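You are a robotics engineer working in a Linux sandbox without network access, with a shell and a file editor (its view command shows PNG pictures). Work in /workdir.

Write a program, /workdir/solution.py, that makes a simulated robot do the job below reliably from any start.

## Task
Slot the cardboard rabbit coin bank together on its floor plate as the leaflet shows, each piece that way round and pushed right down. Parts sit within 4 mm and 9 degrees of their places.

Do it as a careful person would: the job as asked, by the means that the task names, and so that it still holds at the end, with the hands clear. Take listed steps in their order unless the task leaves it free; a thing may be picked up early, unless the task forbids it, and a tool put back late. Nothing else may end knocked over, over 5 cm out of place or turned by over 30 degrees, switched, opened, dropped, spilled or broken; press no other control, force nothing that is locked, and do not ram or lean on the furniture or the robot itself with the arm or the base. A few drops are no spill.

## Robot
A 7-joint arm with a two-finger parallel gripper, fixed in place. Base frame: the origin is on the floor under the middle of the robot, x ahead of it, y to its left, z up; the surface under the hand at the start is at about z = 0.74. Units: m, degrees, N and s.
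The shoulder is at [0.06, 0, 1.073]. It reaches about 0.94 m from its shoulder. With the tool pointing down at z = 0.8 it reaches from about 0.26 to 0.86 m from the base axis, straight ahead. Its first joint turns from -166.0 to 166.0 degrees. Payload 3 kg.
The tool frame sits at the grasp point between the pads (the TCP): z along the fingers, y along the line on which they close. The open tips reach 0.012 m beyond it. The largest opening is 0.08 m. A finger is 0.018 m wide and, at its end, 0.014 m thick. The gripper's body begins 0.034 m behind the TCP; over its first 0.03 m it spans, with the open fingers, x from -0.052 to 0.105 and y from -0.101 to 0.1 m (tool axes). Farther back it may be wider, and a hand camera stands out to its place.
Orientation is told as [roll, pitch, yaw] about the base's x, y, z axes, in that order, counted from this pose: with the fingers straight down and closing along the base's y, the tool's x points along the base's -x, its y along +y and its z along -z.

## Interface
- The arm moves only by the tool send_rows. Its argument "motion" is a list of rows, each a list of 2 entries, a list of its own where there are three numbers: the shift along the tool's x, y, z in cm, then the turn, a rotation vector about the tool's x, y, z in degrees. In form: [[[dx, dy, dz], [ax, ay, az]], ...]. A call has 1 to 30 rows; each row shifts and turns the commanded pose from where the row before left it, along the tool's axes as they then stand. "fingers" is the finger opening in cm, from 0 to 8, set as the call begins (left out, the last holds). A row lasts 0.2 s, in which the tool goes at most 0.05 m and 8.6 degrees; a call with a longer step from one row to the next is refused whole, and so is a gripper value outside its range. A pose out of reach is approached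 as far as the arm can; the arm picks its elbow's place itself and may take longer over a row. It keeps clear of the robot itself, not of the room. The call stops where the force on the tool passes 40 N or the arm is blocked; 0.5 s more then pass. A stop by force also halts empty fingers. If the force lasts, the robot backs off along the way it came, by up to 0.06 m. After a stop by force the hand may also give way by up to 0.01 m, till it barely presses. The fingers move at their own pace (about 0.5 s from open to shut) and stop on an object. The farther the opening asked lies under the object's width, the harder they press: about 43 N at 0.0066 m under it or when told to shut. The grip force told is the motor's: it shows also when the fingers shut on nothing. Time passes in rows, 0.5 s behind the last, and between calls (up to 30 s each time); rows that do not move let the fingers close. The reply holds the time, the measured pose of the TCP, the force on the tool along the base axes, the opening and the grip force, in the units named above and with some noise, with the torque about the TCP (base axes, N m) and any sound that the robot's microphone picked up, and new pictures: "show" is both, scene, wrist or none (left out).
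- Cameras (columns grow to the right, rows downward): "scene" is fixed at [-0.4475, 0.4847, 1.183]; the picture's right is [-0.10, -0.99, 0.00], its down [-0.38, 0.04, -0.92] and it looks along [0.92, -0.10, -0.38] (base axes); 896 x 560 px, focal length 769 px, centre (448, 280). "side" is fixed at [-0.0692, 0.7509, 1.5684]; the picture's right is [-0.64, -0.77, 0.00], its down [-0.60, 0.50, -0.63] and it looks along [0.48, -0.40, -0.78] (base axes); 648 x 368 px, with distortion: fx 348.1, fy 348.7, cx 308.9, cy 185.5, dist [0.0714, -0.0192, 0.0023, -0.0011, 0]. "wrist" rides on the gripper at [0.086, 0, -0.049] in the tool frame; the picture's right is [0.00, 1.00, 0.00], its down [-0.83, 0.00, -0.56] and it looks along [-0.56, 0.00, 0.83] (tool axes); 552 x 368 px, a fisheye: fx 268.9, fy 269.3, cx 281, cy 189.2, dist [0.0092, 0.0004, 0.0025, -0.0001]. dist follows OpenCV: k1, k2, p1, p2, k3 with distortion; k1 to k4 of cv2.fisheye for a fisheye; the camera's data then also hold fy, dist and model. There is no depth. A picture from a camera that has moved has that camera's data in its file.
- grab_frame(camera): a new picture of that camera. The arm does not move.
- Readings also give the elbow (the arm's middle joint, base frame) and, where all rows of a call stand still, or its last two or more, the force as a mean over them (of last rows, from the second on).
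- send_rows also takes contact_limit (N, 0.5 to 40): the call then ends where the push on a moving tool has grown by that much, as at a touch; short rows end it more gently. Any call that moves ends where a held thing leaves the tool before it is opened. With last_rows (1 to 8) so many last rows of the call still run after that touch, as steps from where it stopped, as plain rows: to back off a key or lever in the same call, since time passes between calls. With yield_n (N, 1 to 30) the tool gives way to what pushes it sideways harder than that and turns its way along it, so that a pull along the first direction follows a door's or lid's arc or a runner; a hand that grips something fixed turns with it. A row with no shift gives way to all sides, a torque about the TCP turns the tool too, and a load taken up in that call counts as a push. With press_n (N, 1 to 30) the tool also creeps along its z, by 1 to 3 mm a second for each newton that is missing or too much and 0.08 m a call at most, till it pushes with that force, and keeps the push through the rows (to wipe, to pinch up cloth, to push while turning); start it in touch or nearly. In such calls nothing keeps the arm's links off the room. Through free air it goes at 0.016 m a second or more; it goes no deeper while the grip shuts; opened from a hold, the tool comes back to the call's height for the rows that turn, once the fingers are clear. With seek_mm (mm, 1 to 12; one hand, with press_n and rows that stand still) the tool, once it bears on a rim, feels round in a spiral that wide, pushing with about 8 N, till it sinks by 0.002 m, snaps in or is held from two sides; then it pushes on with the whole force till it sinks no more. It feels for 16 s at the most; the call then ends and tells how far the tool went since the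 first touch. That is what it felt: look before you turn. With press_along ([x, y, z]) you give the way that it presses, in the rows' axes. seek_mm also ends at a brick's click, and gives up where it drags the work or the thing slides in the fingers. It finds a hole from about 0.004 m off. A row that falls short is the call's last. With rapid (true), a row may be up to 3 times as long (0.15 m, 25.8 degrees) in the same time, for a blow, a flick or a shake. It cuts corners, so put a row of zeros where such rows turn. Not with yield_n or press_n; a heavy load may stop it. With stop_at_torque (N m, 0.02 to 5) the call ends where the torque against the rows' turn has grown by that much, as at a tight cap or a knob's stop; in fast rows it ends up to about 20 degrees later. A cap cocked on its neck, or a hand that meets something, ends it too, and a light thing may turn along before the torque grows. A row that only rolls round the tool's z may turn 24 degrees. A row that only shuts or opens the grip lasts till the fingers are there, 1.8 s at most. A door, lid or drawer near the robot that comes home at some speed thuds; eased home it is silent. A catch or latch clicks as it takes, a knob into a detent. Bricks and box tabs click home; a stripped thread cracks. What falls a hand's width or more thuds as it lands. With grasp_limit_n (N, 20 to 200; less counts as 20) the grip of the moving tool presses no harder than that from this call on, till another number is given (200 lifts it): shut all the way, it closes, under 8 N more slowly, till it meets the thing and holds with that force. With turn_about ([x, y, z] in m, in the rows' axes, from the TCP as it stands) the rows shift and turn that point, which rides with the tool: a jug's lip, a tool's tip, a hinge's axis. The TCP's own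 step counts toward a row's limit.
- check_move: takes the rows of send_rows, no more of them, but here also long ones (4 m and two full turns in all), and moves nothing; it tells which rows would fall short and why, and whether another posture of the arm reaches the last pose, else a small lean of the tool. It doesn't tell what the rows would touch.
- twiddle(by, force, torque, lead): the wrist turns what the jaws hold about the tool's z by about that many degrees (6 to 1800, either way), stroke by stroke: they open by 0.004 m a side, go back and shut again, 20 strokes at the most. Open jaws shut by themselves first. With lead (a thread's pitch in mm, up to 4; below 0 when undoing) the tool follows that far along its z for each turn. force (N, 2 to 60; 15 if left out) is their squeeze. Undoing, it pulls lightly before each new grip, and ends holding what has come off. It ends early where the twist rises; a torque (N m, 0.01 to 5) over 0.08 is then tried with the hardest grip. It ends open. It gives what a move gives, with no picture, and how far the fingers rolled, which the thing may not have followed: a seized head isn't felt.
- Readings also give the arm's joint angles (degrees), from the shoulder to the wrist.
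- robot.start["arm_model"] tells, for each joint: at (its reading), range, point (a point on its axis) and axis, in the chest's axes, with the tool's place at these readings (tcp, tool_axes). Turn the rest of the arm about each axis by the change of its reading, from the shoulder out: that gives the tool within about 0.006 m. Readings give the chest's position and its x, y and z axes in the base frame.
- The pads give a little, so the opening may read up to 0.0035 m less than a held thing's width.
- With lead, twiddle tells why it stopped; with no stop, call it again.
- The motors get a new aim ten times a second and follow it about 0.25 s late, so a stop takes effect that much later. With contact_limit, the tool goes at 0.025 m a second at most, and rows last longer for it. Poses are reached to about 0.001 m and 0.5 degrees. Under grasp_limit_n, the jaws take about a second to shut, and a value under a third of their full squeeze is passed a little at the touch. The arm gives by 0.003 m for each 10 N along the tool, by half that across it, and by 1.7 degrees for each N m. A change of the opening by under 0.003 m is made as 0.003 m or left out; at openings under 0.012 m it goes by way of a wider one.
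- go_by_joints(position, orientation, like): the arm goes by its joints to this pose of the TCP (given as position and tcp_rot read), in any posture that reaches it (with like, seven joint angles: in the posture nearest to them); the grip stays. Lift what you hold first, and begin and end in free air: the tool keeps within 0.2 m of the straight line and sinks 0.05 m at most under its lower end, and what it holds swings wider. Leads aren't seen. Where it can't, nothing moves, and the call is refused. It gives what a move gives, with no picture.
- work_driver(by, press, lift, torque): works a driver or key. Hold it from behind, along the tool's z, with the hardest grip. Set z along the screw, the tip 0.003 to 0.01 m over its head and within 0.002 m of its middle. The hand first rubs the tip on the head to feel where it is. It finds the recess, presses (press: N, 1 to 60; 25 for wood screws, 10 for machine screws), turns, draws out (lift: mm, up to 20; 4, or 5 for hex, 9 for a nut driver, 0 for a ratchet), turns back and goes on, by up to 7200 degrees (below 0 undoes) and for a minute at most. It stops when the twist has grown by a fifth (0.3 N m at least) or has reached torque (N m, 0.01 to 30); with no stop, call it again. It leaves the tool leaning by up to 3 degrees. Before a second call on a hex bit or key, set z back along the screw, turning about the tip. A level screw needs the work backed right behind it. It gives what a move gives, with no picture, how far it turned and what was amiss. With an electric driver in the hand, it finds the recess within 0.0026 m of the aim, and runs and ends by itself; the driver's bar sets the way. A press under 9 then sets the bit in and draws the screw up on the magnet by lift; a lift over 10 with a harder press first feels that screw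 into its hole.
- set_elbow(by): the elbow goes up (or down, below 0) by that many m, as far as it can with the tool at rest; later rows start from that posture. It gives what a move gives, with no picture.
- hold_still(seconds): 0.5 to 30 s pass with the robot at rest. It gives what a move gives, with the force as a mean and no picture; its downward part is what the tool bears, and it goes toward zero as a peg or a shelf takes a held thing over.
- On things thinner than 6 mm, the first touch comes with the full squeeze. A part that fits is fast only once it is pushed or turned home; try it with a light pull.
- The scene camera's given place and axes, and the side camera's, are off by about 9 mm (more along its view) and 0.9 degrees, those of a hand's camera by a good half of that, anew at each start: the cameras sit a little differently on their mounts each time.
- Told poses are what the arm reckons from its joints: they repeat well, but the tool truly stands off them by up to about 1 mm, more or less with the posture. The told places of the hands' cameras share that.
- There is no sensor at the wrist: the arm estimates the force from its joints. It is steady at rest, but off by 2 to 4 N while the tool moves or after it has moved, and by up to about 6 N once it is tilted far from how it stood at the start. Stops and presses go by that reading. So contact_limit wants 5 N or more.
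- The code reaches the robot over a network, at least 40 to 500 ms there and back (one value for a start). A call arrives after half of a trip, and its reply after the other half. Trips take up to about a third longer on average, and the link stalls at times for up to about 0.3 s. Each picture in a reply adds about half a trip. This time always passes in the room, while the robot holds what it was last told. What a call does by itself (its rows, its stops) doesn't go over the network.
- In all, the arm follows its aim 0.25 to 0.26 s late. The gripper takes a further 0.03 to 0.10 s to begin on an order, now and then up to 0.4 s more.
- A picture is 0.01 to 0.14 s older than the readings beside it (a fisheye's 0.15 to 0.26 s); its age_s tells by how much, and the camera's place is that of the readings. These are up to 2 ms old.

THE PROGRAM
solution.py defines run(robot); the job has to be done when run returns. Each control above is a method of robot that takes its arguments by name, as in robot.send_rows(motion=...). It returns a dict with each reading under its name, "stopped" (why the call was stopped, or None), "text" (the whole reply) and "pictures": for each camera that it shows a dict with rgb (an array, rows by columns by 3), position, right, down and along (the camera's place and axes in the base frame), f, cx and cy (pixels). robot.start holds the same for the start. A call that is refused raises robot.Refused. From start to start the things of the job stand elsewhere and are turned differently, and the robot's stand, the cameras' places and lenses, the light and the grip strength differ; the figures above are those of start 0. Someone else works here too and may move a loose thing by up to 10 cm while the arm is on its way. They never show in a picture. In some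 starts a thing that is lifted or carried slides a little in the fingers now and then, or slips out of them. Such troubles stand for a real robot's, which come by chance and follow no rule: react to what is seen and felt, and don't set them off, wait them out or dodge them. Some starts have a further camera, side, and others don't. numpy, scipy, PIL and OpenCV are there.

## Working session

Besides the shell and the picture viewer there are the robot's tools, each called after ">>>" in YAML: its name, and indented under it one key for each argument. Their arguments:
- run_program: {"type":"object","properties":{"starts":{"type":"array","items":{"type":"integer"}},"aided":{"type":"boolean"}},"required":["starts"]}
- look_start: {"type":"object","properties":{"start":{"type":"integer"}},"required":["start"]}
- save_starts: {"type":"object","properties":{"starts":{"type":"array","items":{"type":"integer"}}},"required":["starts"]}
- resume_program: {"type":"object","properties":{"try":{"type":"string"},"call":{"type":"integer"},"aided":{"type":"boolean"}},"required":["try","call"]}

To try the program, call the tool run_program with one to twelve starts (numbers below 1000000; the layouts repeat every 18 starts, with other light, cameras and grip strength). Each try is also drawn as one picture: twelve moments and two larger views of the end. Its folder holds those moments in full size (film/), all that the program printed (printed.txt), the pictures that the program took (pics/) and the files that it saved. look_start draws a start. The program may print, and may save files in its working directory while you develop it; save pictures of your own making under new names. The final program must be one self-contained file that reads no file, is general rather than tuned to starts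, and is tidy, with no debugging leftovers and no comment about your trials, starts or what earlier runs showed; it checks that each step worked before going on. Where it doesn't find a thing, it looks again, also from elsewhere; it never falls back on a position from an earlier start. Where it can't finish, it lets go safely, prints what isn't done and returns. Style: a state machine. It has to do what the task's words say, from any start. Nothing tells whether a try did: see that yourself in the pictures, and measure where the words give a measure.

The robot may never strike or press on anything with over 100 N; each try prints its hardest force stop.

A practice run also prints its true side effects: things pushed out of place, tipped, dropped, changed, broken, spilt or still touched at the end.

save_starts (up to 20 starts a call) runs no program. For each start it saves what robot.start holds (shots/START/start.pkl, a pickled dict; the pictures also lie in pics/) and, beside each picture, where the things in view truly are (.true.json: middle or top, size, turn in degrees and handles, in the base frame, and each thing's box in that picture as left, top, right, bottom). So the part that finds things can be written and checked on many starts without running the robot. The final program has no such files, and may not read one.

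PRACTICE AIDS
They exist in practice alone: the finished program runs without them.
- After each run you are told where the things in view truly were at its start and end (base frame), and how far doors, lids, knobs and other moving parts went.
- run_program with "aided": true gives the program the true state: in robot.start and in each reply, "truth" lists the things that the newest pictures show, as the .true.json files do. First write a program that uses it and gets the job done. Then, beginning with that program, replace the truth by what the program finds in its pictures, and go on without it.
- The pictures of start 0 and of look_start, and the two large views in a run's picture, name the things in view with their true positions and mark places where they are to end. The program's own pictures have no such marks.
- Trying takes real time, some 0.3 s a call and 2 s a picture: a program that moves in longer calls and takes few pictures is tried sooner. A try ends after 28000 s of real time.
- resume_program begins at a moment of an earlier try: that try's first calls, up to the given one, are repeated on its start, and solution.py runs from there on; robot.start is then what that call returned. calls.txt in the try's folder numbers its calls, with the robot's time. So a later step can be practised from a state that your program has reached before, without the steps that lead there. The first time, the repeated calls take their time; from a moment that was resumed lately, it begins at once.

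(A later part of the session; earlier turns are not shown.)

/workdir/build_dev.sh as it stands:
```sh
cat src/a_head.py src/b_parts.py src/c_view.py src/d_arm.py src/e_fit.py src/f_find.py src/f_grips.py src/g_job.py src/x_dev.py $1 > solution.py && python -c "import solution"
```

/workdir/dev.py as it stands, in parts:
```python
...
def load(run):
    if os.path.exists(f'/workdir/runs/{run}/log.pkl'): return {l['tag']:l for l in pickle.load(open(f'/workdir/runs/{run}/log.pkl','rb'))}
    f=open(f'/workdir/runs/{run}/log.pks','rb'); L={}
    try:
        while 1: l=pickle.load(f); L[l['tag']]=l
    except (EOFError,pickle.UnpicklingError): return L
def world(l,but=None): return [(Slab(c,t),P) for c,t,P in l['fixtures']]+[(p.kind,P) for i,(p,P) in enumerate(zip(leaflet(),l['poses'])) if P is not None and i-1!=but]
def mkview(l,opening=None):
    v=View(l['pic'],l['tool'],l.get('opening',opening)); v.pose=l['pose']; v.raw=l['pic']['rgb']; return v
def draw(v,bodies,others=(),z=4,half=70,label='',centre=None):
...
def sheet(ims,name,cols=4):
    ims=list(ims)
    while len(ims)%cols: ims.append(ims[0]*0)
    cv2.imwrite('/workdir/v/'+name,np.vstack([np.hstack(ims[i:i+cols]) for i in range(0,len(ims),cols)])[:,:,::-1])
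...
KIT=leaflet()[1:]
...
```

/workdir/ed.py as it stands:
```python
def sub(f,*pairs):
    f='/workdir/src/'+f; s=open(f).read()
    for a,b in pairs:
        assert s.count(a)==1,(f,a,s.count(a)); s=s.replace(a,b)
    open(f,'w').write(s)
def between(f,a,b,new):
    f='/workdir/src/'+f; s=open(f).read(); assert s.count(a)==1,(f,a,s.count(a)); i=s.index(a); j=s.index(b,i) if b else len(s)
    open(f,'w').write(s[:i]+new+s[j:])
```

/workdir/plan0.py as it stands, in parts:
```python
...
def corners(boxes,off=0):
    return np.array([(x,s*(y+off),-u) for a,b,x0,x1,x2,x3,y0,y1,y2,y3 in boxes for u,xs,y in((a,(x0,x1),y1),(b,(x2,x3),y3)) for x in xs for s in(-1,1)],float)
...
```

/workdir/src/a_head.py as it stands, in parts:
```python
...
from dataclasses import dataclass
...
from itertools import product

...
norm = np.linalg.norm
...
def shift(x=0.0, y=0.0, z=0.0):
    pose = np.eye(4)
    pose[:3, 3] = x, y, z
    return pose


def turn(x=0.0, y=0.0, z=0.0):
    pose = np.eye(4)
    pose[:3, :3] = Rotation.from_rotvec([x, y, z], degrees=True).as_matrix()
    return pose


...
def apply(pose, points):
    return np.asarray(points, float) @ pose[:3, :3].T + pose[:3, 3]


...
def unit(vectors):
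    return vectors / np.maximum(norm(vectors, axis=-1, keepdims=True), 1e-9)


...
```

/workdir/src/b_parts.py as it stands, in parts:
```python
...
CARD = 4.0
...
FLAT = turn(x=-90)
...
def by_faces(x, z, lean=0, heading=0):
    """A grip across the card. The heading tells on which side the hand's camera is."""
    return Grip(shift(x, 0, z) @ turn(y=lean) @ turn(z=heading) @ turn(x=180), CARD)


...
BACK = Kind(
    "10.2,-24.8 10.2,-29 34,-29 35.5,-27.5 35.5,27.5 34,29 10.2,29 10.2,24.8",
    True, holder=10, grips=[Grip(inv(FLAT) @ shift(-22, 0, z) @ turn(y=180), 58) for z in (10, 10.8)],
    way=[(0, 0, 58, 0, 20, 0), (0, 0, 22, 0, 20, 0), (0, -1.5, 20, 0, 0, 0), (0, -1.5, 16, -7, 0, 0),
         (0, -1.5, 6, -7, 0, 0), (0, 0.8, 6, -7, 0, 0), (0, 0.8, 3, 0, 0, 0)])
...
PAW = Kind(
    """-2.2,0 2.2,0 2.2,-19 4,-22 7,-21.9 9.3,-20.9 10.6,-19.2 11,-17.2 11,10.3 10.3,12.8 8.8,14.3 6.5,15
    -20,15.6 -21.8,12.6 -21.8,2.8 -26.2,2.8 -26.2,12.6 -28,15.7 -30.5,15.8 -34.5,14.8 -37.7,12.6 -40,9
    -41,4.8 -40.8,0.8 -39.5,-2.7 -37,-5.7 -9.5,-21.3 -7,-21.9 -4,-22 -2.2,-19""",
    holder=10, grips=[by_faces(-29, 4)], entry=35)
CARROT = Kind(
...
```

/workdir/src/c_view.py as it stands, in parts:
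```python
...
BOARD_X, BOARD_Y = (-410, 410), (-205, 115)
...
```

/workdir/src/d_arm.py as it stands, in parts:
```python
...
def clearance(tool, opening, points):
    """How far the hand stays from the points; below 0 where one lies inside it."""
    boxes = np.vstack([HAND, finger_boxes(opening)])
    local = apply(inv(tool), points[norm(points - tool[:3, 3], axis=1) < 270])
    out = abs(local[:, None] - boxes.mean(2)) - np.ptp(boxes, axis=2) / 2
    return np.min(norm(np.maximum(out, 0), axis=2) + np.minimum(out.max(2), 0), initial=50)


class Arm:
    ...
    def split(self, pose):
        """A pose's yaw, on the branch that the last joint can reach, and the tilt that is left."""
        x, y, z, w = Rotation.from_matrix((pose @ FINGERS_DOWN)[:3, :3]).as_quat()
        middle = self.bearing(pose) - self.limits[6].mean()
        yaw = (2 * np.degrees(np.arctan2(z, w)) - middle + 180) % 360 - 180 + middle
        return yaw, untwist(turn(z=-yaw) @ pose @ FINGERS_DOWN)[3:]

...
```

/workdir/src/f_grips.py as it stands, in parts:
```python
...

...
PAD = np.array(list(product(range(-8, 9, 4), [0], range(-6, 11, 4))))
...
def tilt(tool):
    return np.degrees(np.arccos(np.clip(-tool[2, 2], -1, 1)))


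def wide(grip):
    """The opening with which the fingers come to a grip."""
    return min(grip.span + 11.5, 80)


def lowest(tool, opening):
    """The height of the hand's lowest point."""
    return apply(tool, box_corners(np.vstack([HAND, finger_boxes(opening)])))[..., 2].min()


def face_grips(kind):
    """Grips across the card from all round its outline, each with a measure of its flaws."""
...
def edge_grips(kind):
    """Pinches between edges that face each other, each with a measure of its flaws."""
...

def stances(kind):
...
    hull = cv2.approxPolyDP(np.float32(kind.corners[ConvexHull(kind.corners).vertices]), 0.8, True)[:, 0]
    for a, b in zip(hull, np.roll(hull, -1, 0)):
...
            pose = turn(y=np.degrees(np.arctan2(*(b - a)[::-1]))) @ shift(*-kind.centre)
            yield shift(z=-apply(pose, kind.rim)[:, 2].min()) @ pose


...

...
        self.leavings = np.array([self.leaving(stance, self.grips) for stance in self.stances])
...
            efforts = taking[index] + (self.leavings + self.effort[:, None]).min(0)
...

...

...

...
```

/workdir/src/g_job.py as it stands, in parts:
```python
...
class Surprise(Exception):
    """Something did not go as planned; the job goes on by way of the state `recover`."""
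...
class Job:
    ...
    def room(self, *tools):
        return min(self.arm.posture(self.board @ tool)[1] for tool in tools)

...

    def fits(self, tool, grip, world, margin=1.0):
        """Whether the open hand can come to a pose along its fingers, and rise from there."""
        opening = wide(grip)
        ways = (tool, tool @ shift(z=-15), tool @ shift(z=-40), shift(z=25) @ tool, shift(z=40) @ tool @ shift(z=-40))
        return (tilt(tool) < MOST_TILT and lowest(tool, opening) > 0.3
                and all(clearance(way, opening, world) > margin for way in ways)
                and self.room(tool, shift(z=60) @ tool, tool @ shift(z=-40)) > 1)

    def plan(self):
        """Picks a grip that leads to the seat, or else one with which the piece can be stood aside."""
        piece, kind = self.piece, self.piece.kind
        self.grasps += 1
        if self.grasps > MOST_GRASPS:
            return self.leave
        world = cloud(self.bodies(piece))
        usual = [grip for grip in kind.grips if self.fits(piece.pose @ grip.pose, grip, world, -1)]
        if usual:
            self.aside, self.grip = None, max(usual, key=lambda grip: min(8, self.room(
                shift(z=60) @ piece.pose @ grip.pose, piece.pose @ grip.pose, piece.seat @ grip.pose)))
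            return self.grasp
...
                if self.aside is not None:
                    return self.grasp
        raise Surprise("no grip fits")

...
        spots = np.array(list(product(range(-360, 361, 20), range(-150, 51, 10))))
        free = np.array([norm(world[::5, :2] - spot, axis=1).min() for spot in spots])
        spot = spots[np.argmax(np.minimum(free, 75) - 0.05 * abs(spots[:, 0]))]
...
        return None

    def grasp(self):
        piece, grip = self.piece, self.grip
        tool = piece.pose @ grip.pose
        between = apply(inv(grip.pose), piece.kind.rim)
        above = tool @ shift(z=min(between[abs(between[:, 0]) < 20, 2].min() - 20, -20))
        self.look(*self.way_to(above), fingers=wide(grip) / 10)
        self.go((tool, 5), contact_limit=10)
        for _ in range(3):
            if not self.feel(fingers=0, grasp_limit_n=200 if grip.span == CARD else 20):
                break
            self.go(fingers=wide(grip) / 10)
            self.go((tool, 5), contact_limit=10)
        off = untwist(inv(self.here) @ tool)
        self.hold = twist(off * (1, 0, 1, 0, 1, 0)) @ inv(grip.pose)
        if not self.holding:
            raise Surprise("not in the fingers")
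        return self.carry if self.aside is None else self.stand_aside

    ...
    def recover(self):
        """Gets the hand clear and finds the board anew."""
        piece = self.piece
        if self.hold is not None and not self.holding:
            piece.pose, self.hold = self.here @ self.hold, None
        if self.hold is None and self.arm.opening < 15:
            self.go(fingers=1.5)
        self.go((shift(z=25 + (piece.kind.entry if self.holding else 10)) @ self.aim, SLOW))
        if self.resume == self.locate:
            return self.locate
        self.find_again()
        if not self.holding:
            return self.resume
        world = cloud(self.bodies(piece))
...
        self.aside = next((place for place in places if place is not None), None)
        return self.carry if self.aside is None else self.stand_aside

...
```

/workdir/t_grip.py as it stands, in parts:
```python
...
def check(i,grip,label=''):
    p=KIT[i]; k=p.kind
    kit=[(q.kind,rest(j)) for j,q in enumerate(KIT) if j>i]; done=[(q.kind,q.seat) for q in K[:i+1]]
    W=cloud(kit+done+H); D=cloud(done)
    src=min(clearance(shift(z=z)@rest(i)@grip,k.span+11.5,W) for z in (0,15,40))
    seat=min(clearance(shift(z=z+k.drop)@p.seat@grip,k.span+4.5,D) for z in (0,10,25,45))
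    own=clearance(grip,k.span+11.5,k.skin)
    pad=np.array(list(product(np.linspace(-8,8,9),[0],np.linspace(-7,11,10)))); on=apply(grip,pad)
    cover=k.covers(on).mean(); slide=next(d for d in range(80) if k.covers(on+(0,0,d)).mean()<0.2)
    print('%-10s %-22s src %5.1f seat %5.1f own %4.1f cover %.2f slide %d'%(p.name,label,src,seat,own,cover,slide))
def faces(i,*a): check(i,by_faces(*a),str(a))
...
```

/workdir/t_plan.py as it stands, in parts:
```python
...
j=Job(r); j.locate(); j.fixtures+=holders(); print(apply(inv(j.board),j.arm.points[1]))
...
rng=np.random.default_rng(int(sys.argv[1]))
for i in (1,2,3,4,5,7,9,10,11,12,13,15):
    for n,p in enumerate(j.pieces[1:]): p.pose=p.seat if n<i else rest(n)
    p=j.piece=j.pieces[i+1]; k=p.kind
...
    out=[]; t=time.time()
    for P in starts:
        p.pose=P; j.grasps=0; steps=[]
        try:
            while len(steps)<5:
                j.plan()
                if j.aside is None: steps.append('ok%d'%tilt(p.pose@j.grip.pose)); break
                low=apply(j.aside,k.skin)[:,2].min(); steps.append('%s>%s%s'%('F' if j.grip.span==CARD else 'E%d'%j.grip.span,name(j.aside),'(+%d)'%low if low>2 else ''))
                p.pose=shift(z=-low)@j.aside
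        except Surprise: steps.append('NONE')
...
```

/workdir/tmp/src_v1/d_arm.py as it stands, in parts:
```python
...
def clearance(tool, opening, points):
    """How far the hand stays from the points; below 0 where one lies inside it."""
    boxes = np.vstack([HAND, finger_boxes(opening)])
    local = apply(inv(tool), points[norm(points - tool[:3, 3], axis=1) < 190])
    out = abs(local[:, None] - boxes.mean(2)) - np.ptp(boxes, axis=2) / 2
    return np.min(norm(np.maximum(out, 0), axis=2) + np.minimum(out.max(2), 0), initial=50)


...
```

```bash
cd /workdir && python - <<'E'
from ed import *
between('f_grips.py','def stances',None,'''def stances(kind):
    """The poses in which a piece can lie or stand on the board, over the origin."""
    for side in (0, 180):
        yield shift(z=CARD / 2) @ turn(y=side) @ FLAT @ shift(*-kind.centre)
    hull = cv2.approxPolyDP(np.float32(kind.corners[ConvexHull(kind.corners).vertices]), 0.8, True)[:, 0]
    for a, b in zip(hull, np.roll(hull, -1, 0)):
        if kind is not BACK and 3 < (kind.centre[::2] - a) @ unit(b - a) < norm(b - a) - 3:
            pose = turn(y=np.degrees(np.arctan2(*(b - a)[::-1]))) @ shift(*-kind.centre)
            yield shift(z=-apply(pose, kind.rim)[:, 2].min()) @ pose


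class Regrips:
    """The ways from stance to stance that lead to a piece's usual grip. For each stance,
    `effort` tells what is still to do from it and `onward` with which grip that begins."""

    def __init__(self, kind):
        rated = [(grip, flaw) for grip, flaw in (*face_grips(kind), *edge_grips(kind))
                 if clearance(grip.pose, wide(grip), kind.skin[::2]) > 1]
        self.grips, self.stances = [grip for grip, _ in rated], list(stances(kind))
        self.flaws = np.array([flaw for _, flaw in rated])
        usual = np.array([self.taking(stance, kind.grips) for stance in self.stances])
        self.effort, self.onward = usual.min(1), [kind.grips[best] for best in usual.argmin(1)]
        taking = [self.taking(stance, self.grips) + self.flaws + 60 for stance in self.stances]
        leaving = np.array([self.leaving(stance, self.grips) for stance in self.stances])
        for _, index in product(range(4), range(len(self.stances))):
            efforts = taking[index] + (leaving + self.effort[:, None]).min(0)
            if efforts.min() < self.effort[index]:
                self.effort[index], self.onward[index] = efforts.min(), self.grips[efforts.argmin()]
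        self.leavings = leaving

    @staticmethod
    def leaving(stance, grips, most_short=20):
        """The effort of leaving a piece in a stance with each grip, where the hand may have to stop short."""
        tools = [stance @ grip.pose for grip in grips]
        tilts = np.array([tilt(tool) for tool in tools])
        short = np.array([max(0.3 - lowest(tool, wide(grip)), 0) if lean < MOST_TILT else np.inf
                          for tool, grip, lean in zip(tools, grips, tilts)])
        return np.where(short <= most_short, 3 * short + 0.1 * tilts + np.maximum(tilts - 50, 0), np.inf)

    def taking(self, pose, grips):
        return self.leaving(pose, grips, 0)

    def ways_down(self, grips, efforts):
        """Triples of a grip, the stance to leave the piece in and the grip after that, the easiest first."""
        efforts = efforts + self.effort[:, None]
        for flat in np.argsort(efforts, axis=None)[:np.isfinite(efforts).sum()]:
            stance, grip = np.unravel_index(flat, efforts.shape)
            yield grips[grip], self.stances[stance], self.onward[stance]

    def from_pose(self, pose):
        return self.ways_down(self.grips, self.leavings + self.taking(pose, self.grips) + self.flaws)

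    def from_grip(self, grip):
        return self.ways_down([grip], np.array([self.leaving(stance, [grip]) for stance in self.stances]))


regrips = cache(Regrips)
''')
sub('f_grips.py',('MOST_TILT = 54','MOST_TILT = 68'),('''        leaving = np.array([self.leaving''','''        self.leavings = np.array([self.leaving'''),('(leaving + self.effort','(self.leavings + self.effort'),('        self.leavings = leaving\n',''))
sub('a_head.py',('from itertools import product','from functools import cache\nfrom itertools import product'))
sub('d_arm.py',('axis=1) < 190]','axis=1) < 270]'))
between('g_job.py','        grips = [(grip, flaw) for grip, flaw in (*face','    def grasp(self)','''        for grip, stance, onward in regrips(kind).from_pose(piece.pose):
            if self.fits(piece.pose @ grip.pose, grip, world):
                self.grip, self.aside = grip, self.free_place(grip, stance, onward, world)
                if self.aside is not None:
                    return self.grasp
        raise Surprise("no grip fits")

    def free_place(self, grip, stance, onward, world):
        """Where on the bare board a grip can leave the piece in a stance for the next one to take it, or None."""
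        spots = np.array(list(product(range(-360, 361, 20), range(-150, 51, 10))))
        free = np.array([norm(world[::5, :2] - spot, axis=1).min() for spot in spots])
        spot = spots[np.argmax(np.minimum(free, 75) - 0.05 * abs(spots[:, 0]))]
        short = shift(z=max(1.5 - lowest(stance @ grip.pose, wide(grip)), 0))
        for yaw in (0, 180, 30, -30, 150, -150, 60, -60, 120, -120, 90, -90):
            place = shift(*spot) @ turn(z=yaw) @ stance
            if self.fits(short @ place @ grip.pose, grip, world, 8) and self.fits(place @ onward.pose, onward, world, 8):
                return short @ place
        return None

''')
sub('g_job.py',('''        places = (self.free_place(grip, stance, world) for grip, stance in ways_down(piece.kind, [(self.grip, 0)]))''','''        places = (self.free_place(*way, world) for way in regrips(piece.kind).from_grip(self.grip))'''),
 ('tool @ shift(z=-40), shift(z=25) @ tool)','tool @ shift(z=-40), shift(z=25) @ tool, shift(z=40) @ tool @ shift(z=-40))'),
 ('self.room(tool, shift(z=60) @ tool) > 1)','self.room(tool, shift(z=60) @ tool, tool @ shift(z=-40)) > 1)'))
s=open('t_plan.py').read()
s=s.replace("starts=[shift(0,-140,2)@turn(z=rng.uniform(0,360))@turn(y=180*(k is not BACK and rng.random()<.5))@FLAT@shift(*-k.centre)]+[shift(0,-140)@s for s in stances(k)]","starts=[shift(0,-140)@turn(z=rng.uniform(0,360))@s for s in stances(k)]")
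s=s.replace("'%s>%d%s'%('F' if j.grip.span==CARD else 'E%d'%j.grip.span,np.degrees(np.arctan2(j.aside[2,0],j.aside[2,2])),'(+%d)'%low if low>.5 and k is not BACK else '')","'%s>%s%s'%('F' if j.grip.span==CARD else 'E%d'%j.grip.span,name(j.aside),'(+%d)'%low if low>2 else '')")
s=s.replace("low=apply(j.aside,k.rim)[:,2].min()","low=apply(j.aside,k.skin)[:,2].min()").replace("shift(z=-low+(2 if k is BACK else 0))","shift(z=-low)")
s=s.replace("('flat' if P is starts[0] else '%d'%np.degrees(np.arctan2(P[2,0],P[2,2])))","name(P)").replace("rng=np","name=lambda P:'flat' if abs(P[2,1])>.9 else '%d'%np.degrees(np.arctan2(P[2,0],P[2,2]))\nrng=np").replace('len(steps)<4','len(steps)<5')
open('t_plan.py','w').write(s)
E
sh build_dev.sh; export OMP_NUM_THREADS=1 OPENBLAS_NUM_THREADS=1; timeout 560 python t_plan.py 0 > tmp/a.txt 2>&1 & timeout 560 python t_plan.py 1 > tmp/b.txt 2>&1; wait; cat tmp/a.txt tmp/b.txt
```

```text
[  45.61 -539.85  328.47]
near flank 16 flat: E66>89 ok49 | flat: E66>89(+10) ok49 | 89: ok49 | 0: ok0 | -115: F>-180 F>89 ok49 | -168: F>89 ok49 | -180: F>89 ok49
chest      27 flat: E47>0 ok0 | flat: E28>flat E62>0 ok0 | 124: F>124 F>0 ok0 | 0: ok0 | -124: F>0 ok0 | -180: F>124 F>0 ok0
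rump       103 flat: E73>flat E73>0 ok0 | flat: E75>0 ok0 | 89: F>0 ok0 | 0: ok0 | -89: F>0 ok0 | -157: F>-157 F>-89 F>0 ok0 | -169: F>89 F>0 ok0 | -180: F>89 F>0 ok0 | 169: F>89 F>0 ok0 | 157: F>89 F>0 ok0
back       3 flat: ok0 | flat: NONE
tail       173 flat: E29>35 ok5 | flat: E41>flat E41>flat E41>flat E41>flat E41>flat | 89: F>89 F>35 ok5 | 35: F>35 ok5 | -28: ok58 | -71: F>-28 ok58 | -169: F>-169 F>-169 F>-169 F>-169 F>-169
near foot  52 flat: E27>flat E27>flat E27>flat E27>flat E27>flat | flat: E60>0(+20) ok25 | 160: NONE | 0: F>0 ok25 | -74: F>0(+5) ok25
near paw   2 flat: NONE | flat: NONE | -89: NONE | -177: NONE | 29: NONE
[  43.63 -643.28  334.8 ]
near flank 5 flat: E66>89 ok49 | flat: E66>89 ok49 | 89: ok49 | 0: ok0 | -115: F>0 ok0 | -168: F>89 ok49 | -180: F>89 ok49
chest      21 flat: E28>0 ok0 | flat: E28>0 ok0 | 124: F>0 ok0 | 0: ok0 | -124: F>-124 F>0 ok0 | -180: F>124 F>0 ok0
rump       145 flat: E70>-169 F>-89 F>0 ok0 | flat: E75>0 ok0 | 89: F>0 ok0 | 0: ok0 | -89: F>-89 F>0 ok0 | -157: F>-89 F>0 ok0 | -169: F>-157 F>-89 F>0 ok0 | -180: F>89 F>0 ok0 | 169: F>89 F>0 ok0 | 157: F>89 F>0 ok0
back       3 flat: ok0 | flat: NONE
tail       79 flat: E57>35(+8) ok5 | flat: E57>35(+11) ok5 | 89: F>35 ok5 | 35: ok5 | -28: ok58 | -71: F>-28 ok58 | -169: F>-169 F>-169 F>-169 F>-169 F>-169
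near foot  5 flat: E60>0(+20) ok25 | flat: E58>0(+18) ok25 | 160: NONE | 0: F>0 ok25 | -74: F>0 ok25
near paw   2 flat: NONE | flat: NONE | -89: NONE | -177: NONE | 29: NONE
carrot     272 flat: E26>-84(+16) F>4(+2) ok17 | flat: E27>flat E9>-94 F>-84 F>4(+2) ok17 | -94: F>-84 F>4(+2) ok17 | 171: F>171 F>-94 F>-84 F>4(+2) ok17 | 4: F>4 ok17 | -84: F>-84 F>4(+2) ok17
```

```bash
cd /workdir && python - <<'E'
from ed import *
between('g_job.py','        for grip, stance, onward in regrips(kind).from_pose','    def grasp(self)','''        takes = cache(lambda index: self.fits(piece.pose @ ways.grips[index].pose, ways.grips[index], world))
        for index, stance in islice((way for way in ways.from_pose(piece.pose) if takes(way[0])), 60):
            self.grip, self.aside = ways.grips[index], self.free_place(ways.grips[index], stance, world)
            if self.aside is not None:
                return self.grasp
        raise Surprise("no grip fits")

    def free_place(self, grip, stance, world):
        """Where on the bare board a grip can leave the piece in a stance for the next one to take it, or None."""
        kind, ways = self.piece.kind, regrips(self.piece.kind)
        pose, onward = ways.stances[stance], ways.onward[stance]
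        short = shift(z=max(1.5 - lowest(pose @ grip.pose, wide(grip)), 0))
        radius = norm(apply(pose, kind.rim)[:, :2], axis=1).max()
        for x, y in product((0, -50, 50), (BOARD_Y[0] + radius + 8, -125)):
            if norm(world[:, :2] - (x, y), axis=1).min() < min(radius + 10, 50):
                continue
            for yaw in range(0, 360, 30):
                place = shift(x, y) @ turn(z=yaw) @ pose
                if self.fits(short @ place @ grip.pose, grip, world, 4, (place @ onward.pose, onward)):
                    ways.effort[stance] += 40
                    return short @ place
        return None

''')
between('g_job.py','    def fits(self','    def plan(self)','''    def fits(self, world, margin, *stops):
        """Whether the open hand can come to each stop, given as (the piece's pose, grip), and rise from there."""
        tools = [(pose @ grip.pose, wide(grip)) for pose, grip in stops]
        ways = [(shift(z=up) @ tool @ shift(z=-back), opening) for back, up in ((0, 0), (40, 0), (0, 25), (15, 0), (40, 40))
                for tool, opening in tools]
        return (all(tilt(tool) < MOST_TILT and lowest(tool, opening) > 0.3 for tool, opening in tools)
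                and all(clearance(tool, opening, world) > margin for tool, opening in ways)
                and all(self.room(tool) > 1 for tool, _ in ways[:2 * len(stops)]))

''')
sub('g_job.py',('self.fits(piece.pose @ grip.pose, grip, world, -1)]','self.fits(world, -1, (piece.pose, grip))]'),
 ('''        takes = cache(lambda index: self.fits(piece.pose @ ways.grips[index].pose, ways.grips[index], world))''','''        ways = regrips(kind)
        takes = cache(lambda index: self.fits(world, 1, (piece.pose, ways.grips[index])))'''),
 ('self.fits(short @ place @ grip.pose, grip, world, 4, (place @ onward.pose, onward))','self.fits(world, 4, (short @ place, grip), (place, onward))'),
 ('(self.free_place(*way, world) for way in regrips(piece.kind).from_grip(self.grip))','(self.free_place(self.grip, stance, world) for _, stance in regrips(piece.kind).from_grip(self.grip))'))
between('f_grips.py','    def ways_down','regrips = cache','''    def ways_down(self, efforts):
        """Pairs of the numbers of a grip and of a stance to leave the piece in, the easiest first."""
        efforts = efforts + self.effort[:, None]
        order = np.argsort(efforts, axis=None)[:np.isfinite(efforts).sum()]
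        return zip(*np.unravel_index(order, efforts.shape)[::-1])

    def from_pose(self, pose):
        return self.ways_down(self.leavings + self.taking(pose, self.grips) + self.flaws)

    def from_grip(self, grip):
        return self.ways_down(np.array([self.leaving(stance, [grip]) for stance in self.stances]))


''')
sub('a_head.py',('from itertools import product','from itertools import islice, product'))
s=open('t_plan.py').read()
s=s.replace("p.pose=P; j.grasps=0;","p.pose=P; j.grasps=0; regrips(k).effort[:]=E0;").replace("    out=[]; t=time.time()","    out=[]; t=time.time(); E0=regrips(k).effort.copy()").replace("for i in (1,2,3,4,5,7,9,10,11,12,13,15):","for i in eval(sys.argv[2]):")
open('t_plan.py','w').write(s)
s=open('t_grip.py').read()
s=s.replace("p=KIT[i]; k=p.kind","p=KIT[i]; k=p.kind; grip,k.span=grip")
open('t_grip.py','w').write(s)
E
python - <<'E'
from t_grip import *
for g in ((-29,4),(-16,6,-25),(-17,8,-25),(-20,6,-25),(-24,8,-25),(-24,8,-15),(-20,8,-10)):
    faces(9,*g); S=[s for s in stances(PAW) if 20<np.degrees(np.arctan2(s[2,0],s[2,2]))<40 and abs(s[2,1])<.1][0]; print('    ',round(tilt(S@by_faces(*g).pose)),round(lowest(S@by_faces(*g).pose,15),1))
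for i,p in enumerate(KIT):
    if i not in (0,6,8,14):
        for g in p.kind.grips: check(i,g,'now')
E
```

```text
near paw   (-29, 4)               src   6.0 seat   5.9 own  5.7 cover 0.89 slide 18
     30 -2.5
near paw   (-16, 6, -25)          src   5.3 seat  -6.3 own  5.7 cover 0.92 slide 17
     55 3.2
near paw   (-17, 8, -25)          src   7.4 seat  -6.3 own  5.7 cover 0.84 slide 15
     55 4.5
near paw   (-20, 6, -25)          src   5.3 seat  -4.9 own  5.7 cover 0.91 slide 16
     55 1.2
near paw   (-24, 8, -25)          src   7.3 seat  -2.1 own  5.7 cover 0.82 slide 14
     55 1.0
near paw   (-24, 8, -15)          src   8.1 seat  -1.2 own  5.7 cover 0.82 slide 15
     45 3.5
near paw   (-20, 8, -10)          src   8.6 seat  -4.1 own  5.7 cover 0.84 slide 15
     40 5.3
near flank now                    src  22.1 seat   9.0 own  5.7 cover 1.00 slide 35
near flank now                    src  12.0 seat   6.9 own  5.7 cover 1.00 slide 34
near flank now                    src   8.6 seat   7.2 own  5.7 cover 1.00 slide 21
chest      now                    src  31.6 seat  17.5 own  5.7 cover 1.00 slide 33
rump       now                    src  33.6 seat   5.0 own  5.8 cover 0.98 slide 22
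rump       now                    src  20.5 seat   3.3 own  5.7 cover 0.97 slide 22
rump       now                    src   5.7 seat   9.2 own  5.7 cover 1.00 slide 22
back       now                    src   6.4 seat   2.2 own  5.8 cover 1.00 slide 30
back       now                    src   6.6 seat   2.4 own  5.8 cover 1.00 slide 30
tail       now                    src   2.8 seat   9.7 own  5.7 cover 0.61 slide 9
near foot  now                    src   4.3 seat  -0.4 own  5.7 cover 0.39 slide 5
near paw   now                    src   6.0 seat   5.9 own  5.7 cover 0.89 slide 18
carrot     now                    src   4.3 seat  -0.6 own  5.7 cover 0.46 slide 6
carrot     now                    src   4.3 seat  -0.6 own  5.7 cover 0.46 slide 6
muzzle     now                    src  19.1 seat   4.0 own  5.8 cover 0.93 slide 28
face       now                    src  20.4 seat   6.0 own  5.7 cover 1.00 slide 27
face       now                    src  20.4 seat   6.0 own  5.7 cover 1.00 slide 28
whiskers   now                    src   8.0 seat   3.0 own  3.3 cover 0.60 slide 14
near ear   now                    src  47.5 seat   3.2 own  5.7 cover 0.99 slide 19
```

```bash
cd /workdir && python - <<'E'
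from ed import *
sub('b_parts.py',('[by_faces(-29, 4)]','[by_faces(-29, 4), by_faces(-30, 10)]'))
E
sh build_dev.sh; export OMP_NUM_THREADS=1 OPENBLAS_NUM_THREADS=1; timeout 500 python t_plan.py 0 1,2,3,4,5,7 > tmp/a.txt 2>&1 & timeout 500 python t_plan.py 0 9,10,11,12,13,15 > tmp/b.txt 2>&1; wait; cat tmp/a.txt tmp/b.txt
```

```text
[  45.61 -539.85  328.47]
near flank 14 flat: E66>89 ok49 | flat: E66>89(+10) ok49 | 89: ok49 | 0: ok0 | -115: F>-180 F>89 ok49 | -168: F>89 ok49 | -180: F>89 ok49
chest      20 flat: E47>0 ok0 | flat: E68>0 ok0 | 124: F>124 F>0 ok0 | 0: ok0 | -124: F>0 ok0 | -180: F>124 F>0 ok0
rump       28 flat: E15>flat E73>0 ok0 | flat: E75>0 ok0 | 89: F>0 ok0 | 0: ok0 | -89: F>0 ok0 | -157: F>-89 F>0 ok0 | -169: F>89 F>0 ok0 | -180: F>89 F>0 ok0 | 169: F>89 F>0 ok0 | 157: F>89 F>0 ok0
back       3 flat: ok0 | flat: NONE
tail       15 flat: E29>35 ok5 | flat: E40>89 F>35 ok5 | 89: F>35 ok5 | 35: F>35 ok5 | -28: ok58 | -71: F>-28 ok58 | -169: F>89 F>35 ok5
near foot  9 flat: E18>-74 F>0 ok25 | flat: E60>0(+20) ok25 | 160: NONE | 0: F>0 ok25 | -74: F>0(+5) ok25
[  45.61 -539.85  328.47]
near paw   35 flat: E50>29(+15) ok29 | flat: E32>29(+3) ok29 | -89: F>-89 E24>flat E36>29(+3) ok29 | -177: F>-177 F>-89 E30>flat E32>29(+3) ok29 | 29: F>29 ok29
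carrot     30 flat: E20>-84 F>4 ok17 | flat: E24>-84 F>4 ok17 | -94: F>-84 F>4 ok17 | 171: F>-84 F>4 ok17 | 4: ok17 | -84: F>4(+11) ok17
muzzle     13 flat: E10>flat E63>38 ok38 | flat: E60>-72 F>38 ok38 | 38: F>38 ok38 | -72: F>-72 F>38 ok38 | -122: F>-72 F>38 ok38
face       16 flat: E67>flat E63>-3 ok3 | flat: E61>-3 ok3 | 109: F>109 F>-3 ok3 | -3: F>-3 ok3 | -109: F>-3 ok3 | -180: F>-109 F>-3 ok3
whiskers   4 flat: E37>0(+9) ok0 | flat: E37>0(+8) ok0 | 0: F>0 ok0 | -180: NONE
near ear   12 flat: E29>flat E29>-2 ok2 | flat: E29>flat E29>-2 ok2 | -2: ok2 | -78: F>-2 ok2 | 94: F>94 F>-2 ok2
```

>>> run_program:
  starts: [100,101,103,112]

```text
start 100: the program ran to its end; ended at 718 s after 211 calls; force stops 0; side effects: none; picture: runs/013_start100/film.png
truly, at the start (base frame, m): rabbit flank middle [0.376, 0.632, 0.789], turned -45.0 degrees; rabbit flank middle [0.274, 0.735, 0.789], turned -45.0 degrees; rabbit chest middle [0.634, 0.374, 0.804], turned -45.0 degrees; rabbit rump middle [0.733, 0.275, 0.797], turned -45.0 degrees; hind foot middle [0.221, 0.448, 0.763], turned -45.0 degrees; hind foot middle [0.15, 0.519, 0.763], turned -45.0 degrees; rabbit tail middle [0.277, 0.505, 0.771], turned -45.0 degrees; front paw middle [0.447, 0.222, 0.768], turned -45.0 degrees; front paw middle [0.511, 0.158, 0.768], turned -45.0 degrees; rabbit carrot middle [0.185, 0.597, 0.763], turned -45.0 degrees; rabbit muzzle middle [0.323, 0.572, 0.788], turned -45.0 degrees; rabbit face middle [0.235, 0.66, 0.783], turned -45.0 degrees; whisker piece middle [0.595, 0.187, 0.765], turned -45.0 degrees; rabbit ear middle [0.578, 0.318, 0.793], turned -45.0 degrees; rabbit ear middle [0.638, 0.257, 0.793], turned -45.0 degrees; slotted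 rabbit back middle [0.507, 0.275, 0.759], turned -45.0 degrees
truly, at the end (base frame, m): rabbit flank middle [0.432, 0.424, 0.788], turned -45.0 degrees; rabbit flank middle [0.47, 0.462, 0.788], turned -45.0 degrees; rabbit chest middle [0.42, 0.474, 0.81], turned -135.0 degrees; rabbit rump middle [0.473, 0.42, 0.803], turned -135.0 degrees; hind foot middle [0.446, 0.522, 0.769], turned -45.0 degrees; hind foot middle [0.372, 0.449, 0.769], turned -45.0 degrees; rabbit tail middle [0.485, 0.409, 0.829], turned -45.0 degrees; front paw middle [0.435, 0.511, 0.802], turned -45.0 degrees; front paw middle [0.383, 0.459, 0.802], turned -45.0 degrees; rabbit carrot middle [0.401, 0.491, 0.812], turned 45.0 degrees; rabbit muzzle middle [0.407, 0.489, 0.849], turned -48.0 degrees; rabbit face middle [0.41, 0.485, 0.87], turned -133.0 degrees; whisker piece middle [0.393, 0.504, 0.854], turned -138.0 degrees; rabbit ear middle [0.402, 0.471, 0.915], turned -45.0 degrees; rabbit ear middle [0.424, 0.494, 0.915], turned -40.0 degrees; slotted rabbit back middle [0.447, 0.448, 0.823], turned 135.0 degrees
The rabbit is put together.
drawn 0 probes 0 t 717.5

start 101: the program crashed; ended at 1010 s after 277 calls; force stops 0; side effects: none; picture: runs/013_start101/film.png
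truly, at the start (base frame, m): rabbit flank middle [0.412, 0.738, 0.789], turned -45.0 degrees; rabbit flank middle [0.309, 0.841, 0.789], turned -45.0 degrees; rabbit chest middle [0.67, 0.48, 0.804], turned -45.0 degrees; rabbit rump middle [0.769, 0.381, 0.797], turned -45.0 degrees; hind foot middle [0.256, 0.554, 0.763], turned -45.0 degrees; hind foot middle [0.185, 0.625, 0.763], turned -45.0 degrees; rabbit tail middle [0.313, 0.611, 0.771], turned -45.0 degrees; front paw middle [0.482, 0.328, 0.768], turned -45.0 degrees; front paw middle [0.546, 0.264, 0.768], turned -45.0 degrees; rabbit carrot middle [0.221, 0.703, 0.763], turned -45.0 degrees; rabbit muzzle middle [0.358, 0.678, 0.788], turned -45.0 degrees; rabbit face middle [0.27, 0.767, 0.783], turned -45.0 degrees; whisker piece middle [0.631, 0.293, 0.765], turned -45.0 degrees; rabbit ear middle [0.613, 0.424, 0.793], turned -45.0 degrees; rabbit ear middle [0.673, 0.364, 0.793], turned -45.0 degrees; slotted rabbit back middle [0.542, 0.381, 0.759], turned -45.0 degrees
truly, at the end (base frame, m): rabbit flank middle [0.477, 0.539, 0.788], turned -45.0 degrees; rabbit flank middle [0.438, 0.501, 0.788], turned -45.0 degrees; rabbit chest middle [0.427, 0.551, 0.81], turned -135.0 degrees; rabbit rump middle [0.48, 0.497, 0.803], turned -135.0 degrees; hind foot middle [0.452, 0.599, 0.769], turned -44.0 degrees; hind foot middle [0.379, 0.526, 0.769], turned -45.0 degrees; rabbit tail middle [0.491, 0.486, 0.829], turned -45.0 degrees; front paw middle [0.39, 0.536, 0.802], turned -45.0 degrees; front paw middle [0.442, 0.588, 0.802], turned -45.0 degrees; rabbit carrot middle [0.408, 0.568, 0.812], turned 45.0 degrees; rabbit muzzle middle [0.413, 0.565, 0.849], turned -45.0 degrees; rabbit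 face middle [0.416, 0.562, 0.87], turned -136.0 degrees; whisker piece middle [0.633, 0.256, 0.755], turned -42.0 degrees; rabbit ear middle [0.583, 0.393, 0.793], turned -45.0 degrees; rabbit ear middle [0.643, 0.333, 0.793], turned -45.0 degrees; slotted rabbit back middle [0.453, 0.524, 0.823], turned 135.0 degrees
verify, near flank: not seen in its place
carry, whiskers: stopped in row 7: the held thing left the tool; the commande
examine, whiskers: not where it seemed to be
examine, whiskers: not where it seemed to be
examine, whiskers: not where it seemed to be
examine, whiskers: the board is not where it was
drawn 42.0 probes 6 t 1009.6
Traceback (most recent call last):
  File "solution.py", line 1532, in run
    try: x.run()
         ~~~~~^^
  File "solution.py", line 1007, in run
    state = state()
  File "solution.py", line 1457, in search
    pose = find_loose(views, kind, self.bodies(piece), (x - 140, y - 140, 0), (x + 140, y + 140, 210), hints)
  File "solution.py", line 837, in find_loose
    space, fits = Space(views, known, low, high), []
                  ~~~~~^^^^^^^^^^^^^^^^^^^^^^^^^
  File "solution.py", line 695, in __init__
    self.cells = np.stack([self.layer(views, images, y) for y in self.ys], 1)
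                 ~~~~~~~~^^^^^^^^^^^^^^^^^^^^^^^^^^^^^^^^^^^^^^^^^^^^^^^^^^^^
numpy.exceptions.AxisError: axis 1 is out of bounds for array of dimension 1

start 103: the program ran to its end; ended at 658 s after 216 calls; force stops 0; side effects: none; picture: runs/013_start103/film.png
truly, at the start (base frame, m): rabbit flank middle [0.376, 0.632, 0.789], turned -45.0 degrees; rabbit flank middle [0.274, 0.735, 0.789], turned -45.0 degrees; rabbit chest middle [0.634, 0.374, 0.804], turned -45.0 degrees; rabbit rump middle [0.733, 0.275, 0.797], turned -45.0 degrees; hind foot middle [0.221, 0.448, 0.763], turned -45.0 degrees; hind foot middle [0.15, 0.519, 0.763], turned -45.0 degrees; rabbit tail middle [0.277, 0.505, 0.771], turned -45.0 degrees; front paw middle [0.447, 0.222, 0.768], turned -45.0 degrees; front paw middle [0.511, 0.158, 0.768], turned -45.0 degrees; rabbit carrot middle [0.185, 0.597, 0.763], turned -45.0 degrees; rabbit muzzle middle [0.323, 0.572, 0.788], turned -45.0 degrees; rabbit face middle [0.235, 0.66, 0.783], turned -45.0 degrees; whisker piece middle [0.595, 0.187, 0.765], turned -45.0 degrees; rabbit ear middle [0.578, 0.318, 0.793], turned -45.0 degrees; rabbit ear middle [0.638, 0.258, 0.793], turned -45.0 degrees; slotted rabbit back middle [0.507, 0.275, 0.759], turned -45.0 degrees
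truly, at the end (base frame, m): rabbit flank middle [0.472, 0.462, 0.788], turned -45.0 degrees; rabbit flank middle [0.433, 0.424, 0.788], turned -45.0 degrees; rabbit chest middle [0.422, 0.474, 0.81], turned -135.0 degrees; rabbit rump middle [0.475, 0.42, 0.803], turned -135.0 degrees; hind foot middle [0.447, 0.522, 0.769], turned -44.0 degrees; hind foot middle [0.374, 0.448, 0.769], turned -45.0 degrees; rabbit tail middle [0.487, 0.409, 0.829], turned -45.0 degrees; front paw middle [0.437, 0.511, 0.802], turned -45.0 degrees; front paw middle [0.385, 0.459, 0.802], turned -45.0 degrees; rabbit carrot middle [0.403, 0.491, 0.812], turned 45.0 degrees; rabbit muzzle middle [0.408, 0.489, 0.849], turned -46.0 degrees; rabbit face middle [0.411, 0.485, 0.87], turned -132.0 degrees; whisker piece middle [0.393, 0.504, 0.854], turned -137.0 degrees; rabbit ear middle [0.403, 0.47, 0.915], turned -45.0 degrees; rabbit ear middle [0.425, 0.494, 0.915], turned -42.0 degrees; slotted rabbit back middle [0.448, 0.447, 0.823], turned 135.0 degrees
The rabbit is put together.
drawn 0 probes 1 t 657.9

start 112: the program ran to its end; ended at 707 s after 237 calls; force stops 5, the hardest at 40 N; side effects: none; picture: runs/013_start112/film.png
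truly, at the start (base frame, m): rabbit flank middle [0.447, 0.703, 0.789], turned -45.0 degrees; rabbit flank middle [0.344, 0.805, 0.789], turned -45.0 degrees; rabbit chest middle [0.705, 0.445, 0.804], turned -45.0 degrees; rabbit rump middle [0.804, 0.346, 0.797], turned -45.0 degrees; hind foot middle [0.291, 0.519, 0.763], turned -45.0 degrees; hind foot middle [0.221, 0.59, 0.763], turned -45.0 degrees; rabbit tail middle [0.348, 0.575, 0.771], turned -45.0 degrees; front paw middle [0.518, 0.293, 0.768], turned -45.0 degrees; front paw middle [0.581, 0.229, 0.768], turned -45.0 degrees; rabbit carrot middle [0.256, 0.667, 0.763], turned -45.0 degrees; rabbit muzzle middle [0.394, 0.643, 0.788], turned -45.0 degrees; rabbit face middle [0.305, 0.731, 0.783], turned -45.0 degrees; whisker piece middle [0.666, 0.257, 0.765], turned -45.0 degrees; rabbit ear middle [0.648, 0.388, 0.793], turned -45.0 degrees; rabbit ear middle [0.708, 0.328, 0.793], turned -45.0 degrees; slotted rabbit back middle [0.578, 0.346, 0.759], turned -45.0 degrees
truly, at the end (base frame, m): rabbit flank middle [0.531, 0.523, 0.788], turned -45.0 degrees; rabbit flank middle [0.493, 0.485, 0.788], turned -45.0 degrees; rabbit chest middle [0.481, 0.535, 0.81], turned -135.0 degrees; rabbit rump middle [0.535, 0.481, 0.803], turned -135.0 degrees; hind foot middle [0.507, 0.582, 0.769], turned -45.0 degrees; hind foot middle [0.434, 0.509, 0.769], turned -45.0 degrees; rabbit tail middle [0.546, 0.469, 0.829], turned -45.0 degrees; front paw middle [0.444, 0.52, 0.802], turned -45.0 degrees; front paw middle [0.497, 0.572, 0.802], turned -45.0 degrees; rabbit carrot middle [0.463, 0.552, 0.812], turned 45.0 degrees; rabbit muzzle middle [0.467, 0.549, 0.849], turned -45.0 degrees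; rabbit face middle [0.47, 0.546, 0.87], turned -131.0 degrees; whisker piece middle [0.452, 0.565, 0.853], turned -135.0 degrees; rabbit ear middle [0.462, 0.53, 0.915], turned -41.0 degrees; rabbit ear middle [0.483, 0.554, 0.916], turned -41.0 degrees; slotted rabbit back middle [0.508, 0.508, 0.823], turned 135.0 degrees
The rabbit is put together.
drawn 14.3 probes 0 t 706.5
```

```bash
cd /workdir && grep -n -A8 "== carry whiskers" runs/013_start101/log.txt | cut -c1-330; grep -E "^== |found|examine" runs/013_start101/log.txt | tail -42 | cut -c1-120; grep -A26 "== insert near flank" runs/013_start101/log.txt | grep -E "lower|verify" ; grep -A40 "== verify near flank" runs/013_start101/log.txt | grep -E "==|found|verify|examine" | head -20; echo; grep -E "^== (draw|push)|40 N|STOP" runs/013_start112/log.txt | grep -v "contact_limit': 8" | cut -c1-300
```

```text
551:== carry whiskers
552-   call 25 {'show': 'wrist'} t 772.6 F [-3.4, -0.4, 1.5] w 0.0381 0.0 j [64.6, 29.0, -40.6, 114.8, 26.4, 45.5, -36.0] STOP stopped in row 7: the held thing left the tool; the commanded pose is now the measured one 
553-== recover whiskers
554-   call 5 {} t 774.8 F [-2.9, 0.8, 0.0] w 0.0008 0.0 j [66.0, 25.1, -42.6, 114.5, 22.6, 48.7, -33.6]  
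555-   call 11 {'show': 'wrist'} t 778.0 F [-5.0, -1.1, 0.8] w 0.0008 0.0 j [90.4, 0.3, -34.7, 133.2, 0.3, 46.4, 10.9]  
556-   pic 13 recover0
557-== search whiskers
558-   call 20 {'show': 'wrist', 'fingers': 8} t 783.7 F [-3.9, -0.9, 1.1] w 0.0799 0.0 j [76.6, 31.3, -51.0, 110.6, 32.0, 52.9, 84.5]  
559-   pic 13 search0
   found 0.70 share 0.08 [ 199.9 -251.9  119.4] n [ 33.  31. -89.]
   found 0.69 share 0.10 [ 199.9 -251.6  114.1] n [ 27.  21. -94.]
== examine whiskers
   pic 13 examine0
   pic 13 examine1
   pic 13 examine2
   examine [ 1.  -1.3  0.2  0.7  3.6  1.6] 0.04
== recover whiskers
== search whiskers
   found 0.79 share 0.10 [ 105.3 -232.6   17.1] n [-53.  84. -11.]
   found 0.74 share 0.08 [  84.7 -226.3   15.4] n [-54. -30. -79.]
   found 0.72 share 0.05 [  97.4 -231.9    9.3] n [-57. -37. -74.]
   found 0.72 share 0.08 [  89.1 -234.    13.7] n [-38.  29. -88.]
== examine whiskers
   pic 13 examine3
   pic 13 examine4
   pic 13 examine5
   examine [-2.  -2.8 -0.3 -2.7 -0.7  2.6] 0.15
== recover whiskers
== search whiskers
   found 0.79 share 0.15 [ 112.8 -321.2  159.9] n [ 55.  70. -45.]
   found 0.74 share 0.18 [ 118.4 -320.7  162.3] n [39. 92. -1.]
   found 0.74 share 0.11 [ 114.3 -319.9  159.3] n [ 41.  83. -39.]
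   found 0.71 share 0.05 [ -32.1 -356.5   68. ] n [99. 10. 10.]
== examine whiskers
   pic 13 examine6
   pic 13 examine7
   pic 13 examine8
   examine [ 0.1 -0.2 -0.2 -0.1 -0.3  0.2] 0.01
== recover whiskers
== search whiskers
   found 0.78 share 0.20 [  -8.8 -425.4   13. ] n [-68.  24. -69.]
   found 0.77 share 0.19 [ -11.3 -425.3   16.9] n [-79.  19. -59.]
   found 0.75 share 0.17 [  -9.1 -413.5   40.5] n [-69.  33. -64.]
   found 0.75 share 0.17 [  -9.6 -413.8   40.4] n [-73.  29. -62.]
== examine whiskers
   pic 13 examine9
   pic 13 examine10
   pic 13 examine11
   pic 13 examine12
== recover whiskers
== search whiskers
   lower [-7.6 -0.6 -9.8 -0.   0.   0. ] 12.36
   lower [-8.5  0.5 -8.8 -0.  -0.1  0. ] 12.26
   lower [ -7.5  -0.5 -10.1  -0.   -0.1   0. ] 12.56
   lower [-8.5  0.1 -9.4 -0.  -0.1  0. ] 12.66
   lower [-7.3  0.2 -9.7 -0.  -0.1  0. ] 12.16
   lower [-8.7  0.6 -9.  -0.1 -0.1  0. ] 12.46
   lower [-7.9 -0.5 -9.5  0.6  0.3  0.1] 12.36
== verify near flank
   lower [-0.5 -0.3 -1.6  0.2  0.1 -0.2] 1.63
== verify near flank
   pic 1 verify2
   pic 1 verify3
   verify [-0.3  0.2 -0.2 -0.4 -0.3 -0.3] 0.81
   verify [-0.4 -0.5  1.4 -2.3 -0.2 -0.2] 0.66
   verify [-0.2  0.   7.8 -0.1 -0.6 -0.7] 0.38
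== verify near flank
   pic 1 verify0
   pic 1 verify1
   verify [ 0.1  0.1  0.6 -0.6 -1.8  2. ] 0.21
   verify [ 1.  -0.2  4.5  0.8 -3.3  0.2] 0.33
   verify [ 0.6 -0.1  7.9  0.5 -2.3 -0.3] 0.31
== recover near flank
== search near flank
   found 0.86 share 0.78 [  5.  -27.6  45.5] n [  0. 100.   1.]
   found 0.66 share 0.47 [  12.5 -158.2  162.5] n [  0. -96.  28.]
   found 0.59 share 0.42 [  -1.2 -161.   153.1] n [  0.  96. -29.]
   found 0.58 share 0.34 [   9.2 -160.7  154.6] n [ -0. -96.  28.]
== examine near flank
   pic 1 examine0
   pic 1 examine1
   pic 1 examine2
   examine [ 0.   0.5 -0.4  1.1 -0.1 -0.1] 0.74
== plan near flank
== grasp near flank
== verify near flank

== draw_nearer 
   call 1 {'fingers': 0, 'grasp_limit_n': 200} t 442.3 F [1.9, -0.3, -0.8] w 0.005 0.3 j [84.3, 42.3, -13.2, 105.4, 54.0, 34.4, 74.5] STOP stopped in row 1: the force on the tool passed its limit at 40 N (the readings are from after the stop); the commanded pose is now the measured one 
== push_back 
   call 26 {} t 665.9 F [-1.4, -2.9, 0.1] w 0.0799 0.1 j [34.9, 26.1, 11.4, 142.7, -22.5, 13.0, 22.3] STOP stopped in row 15: the force on the tool passed its limit at 40 N (the readings are from after the stop); the commanded pose is now the measured one 
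   call 19 {} t 677.5 F [0.9, -0.1, 0.4] w 0.0799 0.1 j [33.3, 26.9, 12.5, 141.9, -24.4, 13.4, 23.4] STOP stopped in row 8: the force on the tool passed its limit at 40 N (the readings are from after the stop); the commanded pose is now the measured one 
   call 17 {} t 689.0 F [-0.5, -2.3, 0.8] w 0.0799 0.0 j [31.0, 27.3, 14.5, 141.3, -26.5, 14.0, 24.9] STOP stopped in row 8: the force on the tool passed its limit at 40 N (the readings are from after the stop); the commanded pose is now the measured one 
   call 16 {} t 701.1 F [-0.2, -1.4, 2.5] w 0.0799 0.1 j [29.2, 27.9, 16.0, 139.9, -28.5, 15.2, 26.1] STOP stopped in row 11: the force on the tool passed its limit at 40 N (the readings are from after the stop); the commanded pose is now the measured one 
```

```bash
cd /workdir && cat > t_x.py <<'E'
from dev import *
import sys
L=load(sys.argv[1]); i=int(sys.argv[2]); ims=[]
tags=[t for t in L if t.split()[0]==str(i) and t.split()[1] in sys.argv[3].split(',')]
ref=L[sys.argv[4]]; P=ref['poses'][i+1]; W=world(ref,i)
for t in tags: ims.append(draw(mkview(L[t]),[(KIT[i].kind,P)],W,z=2,half=90,label=t))
sheet(ims,'x.png',5)
E
python t_x.py 013_start101 13 search0,search1,search2,search3,search4,examine0,examine1,examine2,examine9,examine10 "13 examine0"
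```

```text
(no output)
```

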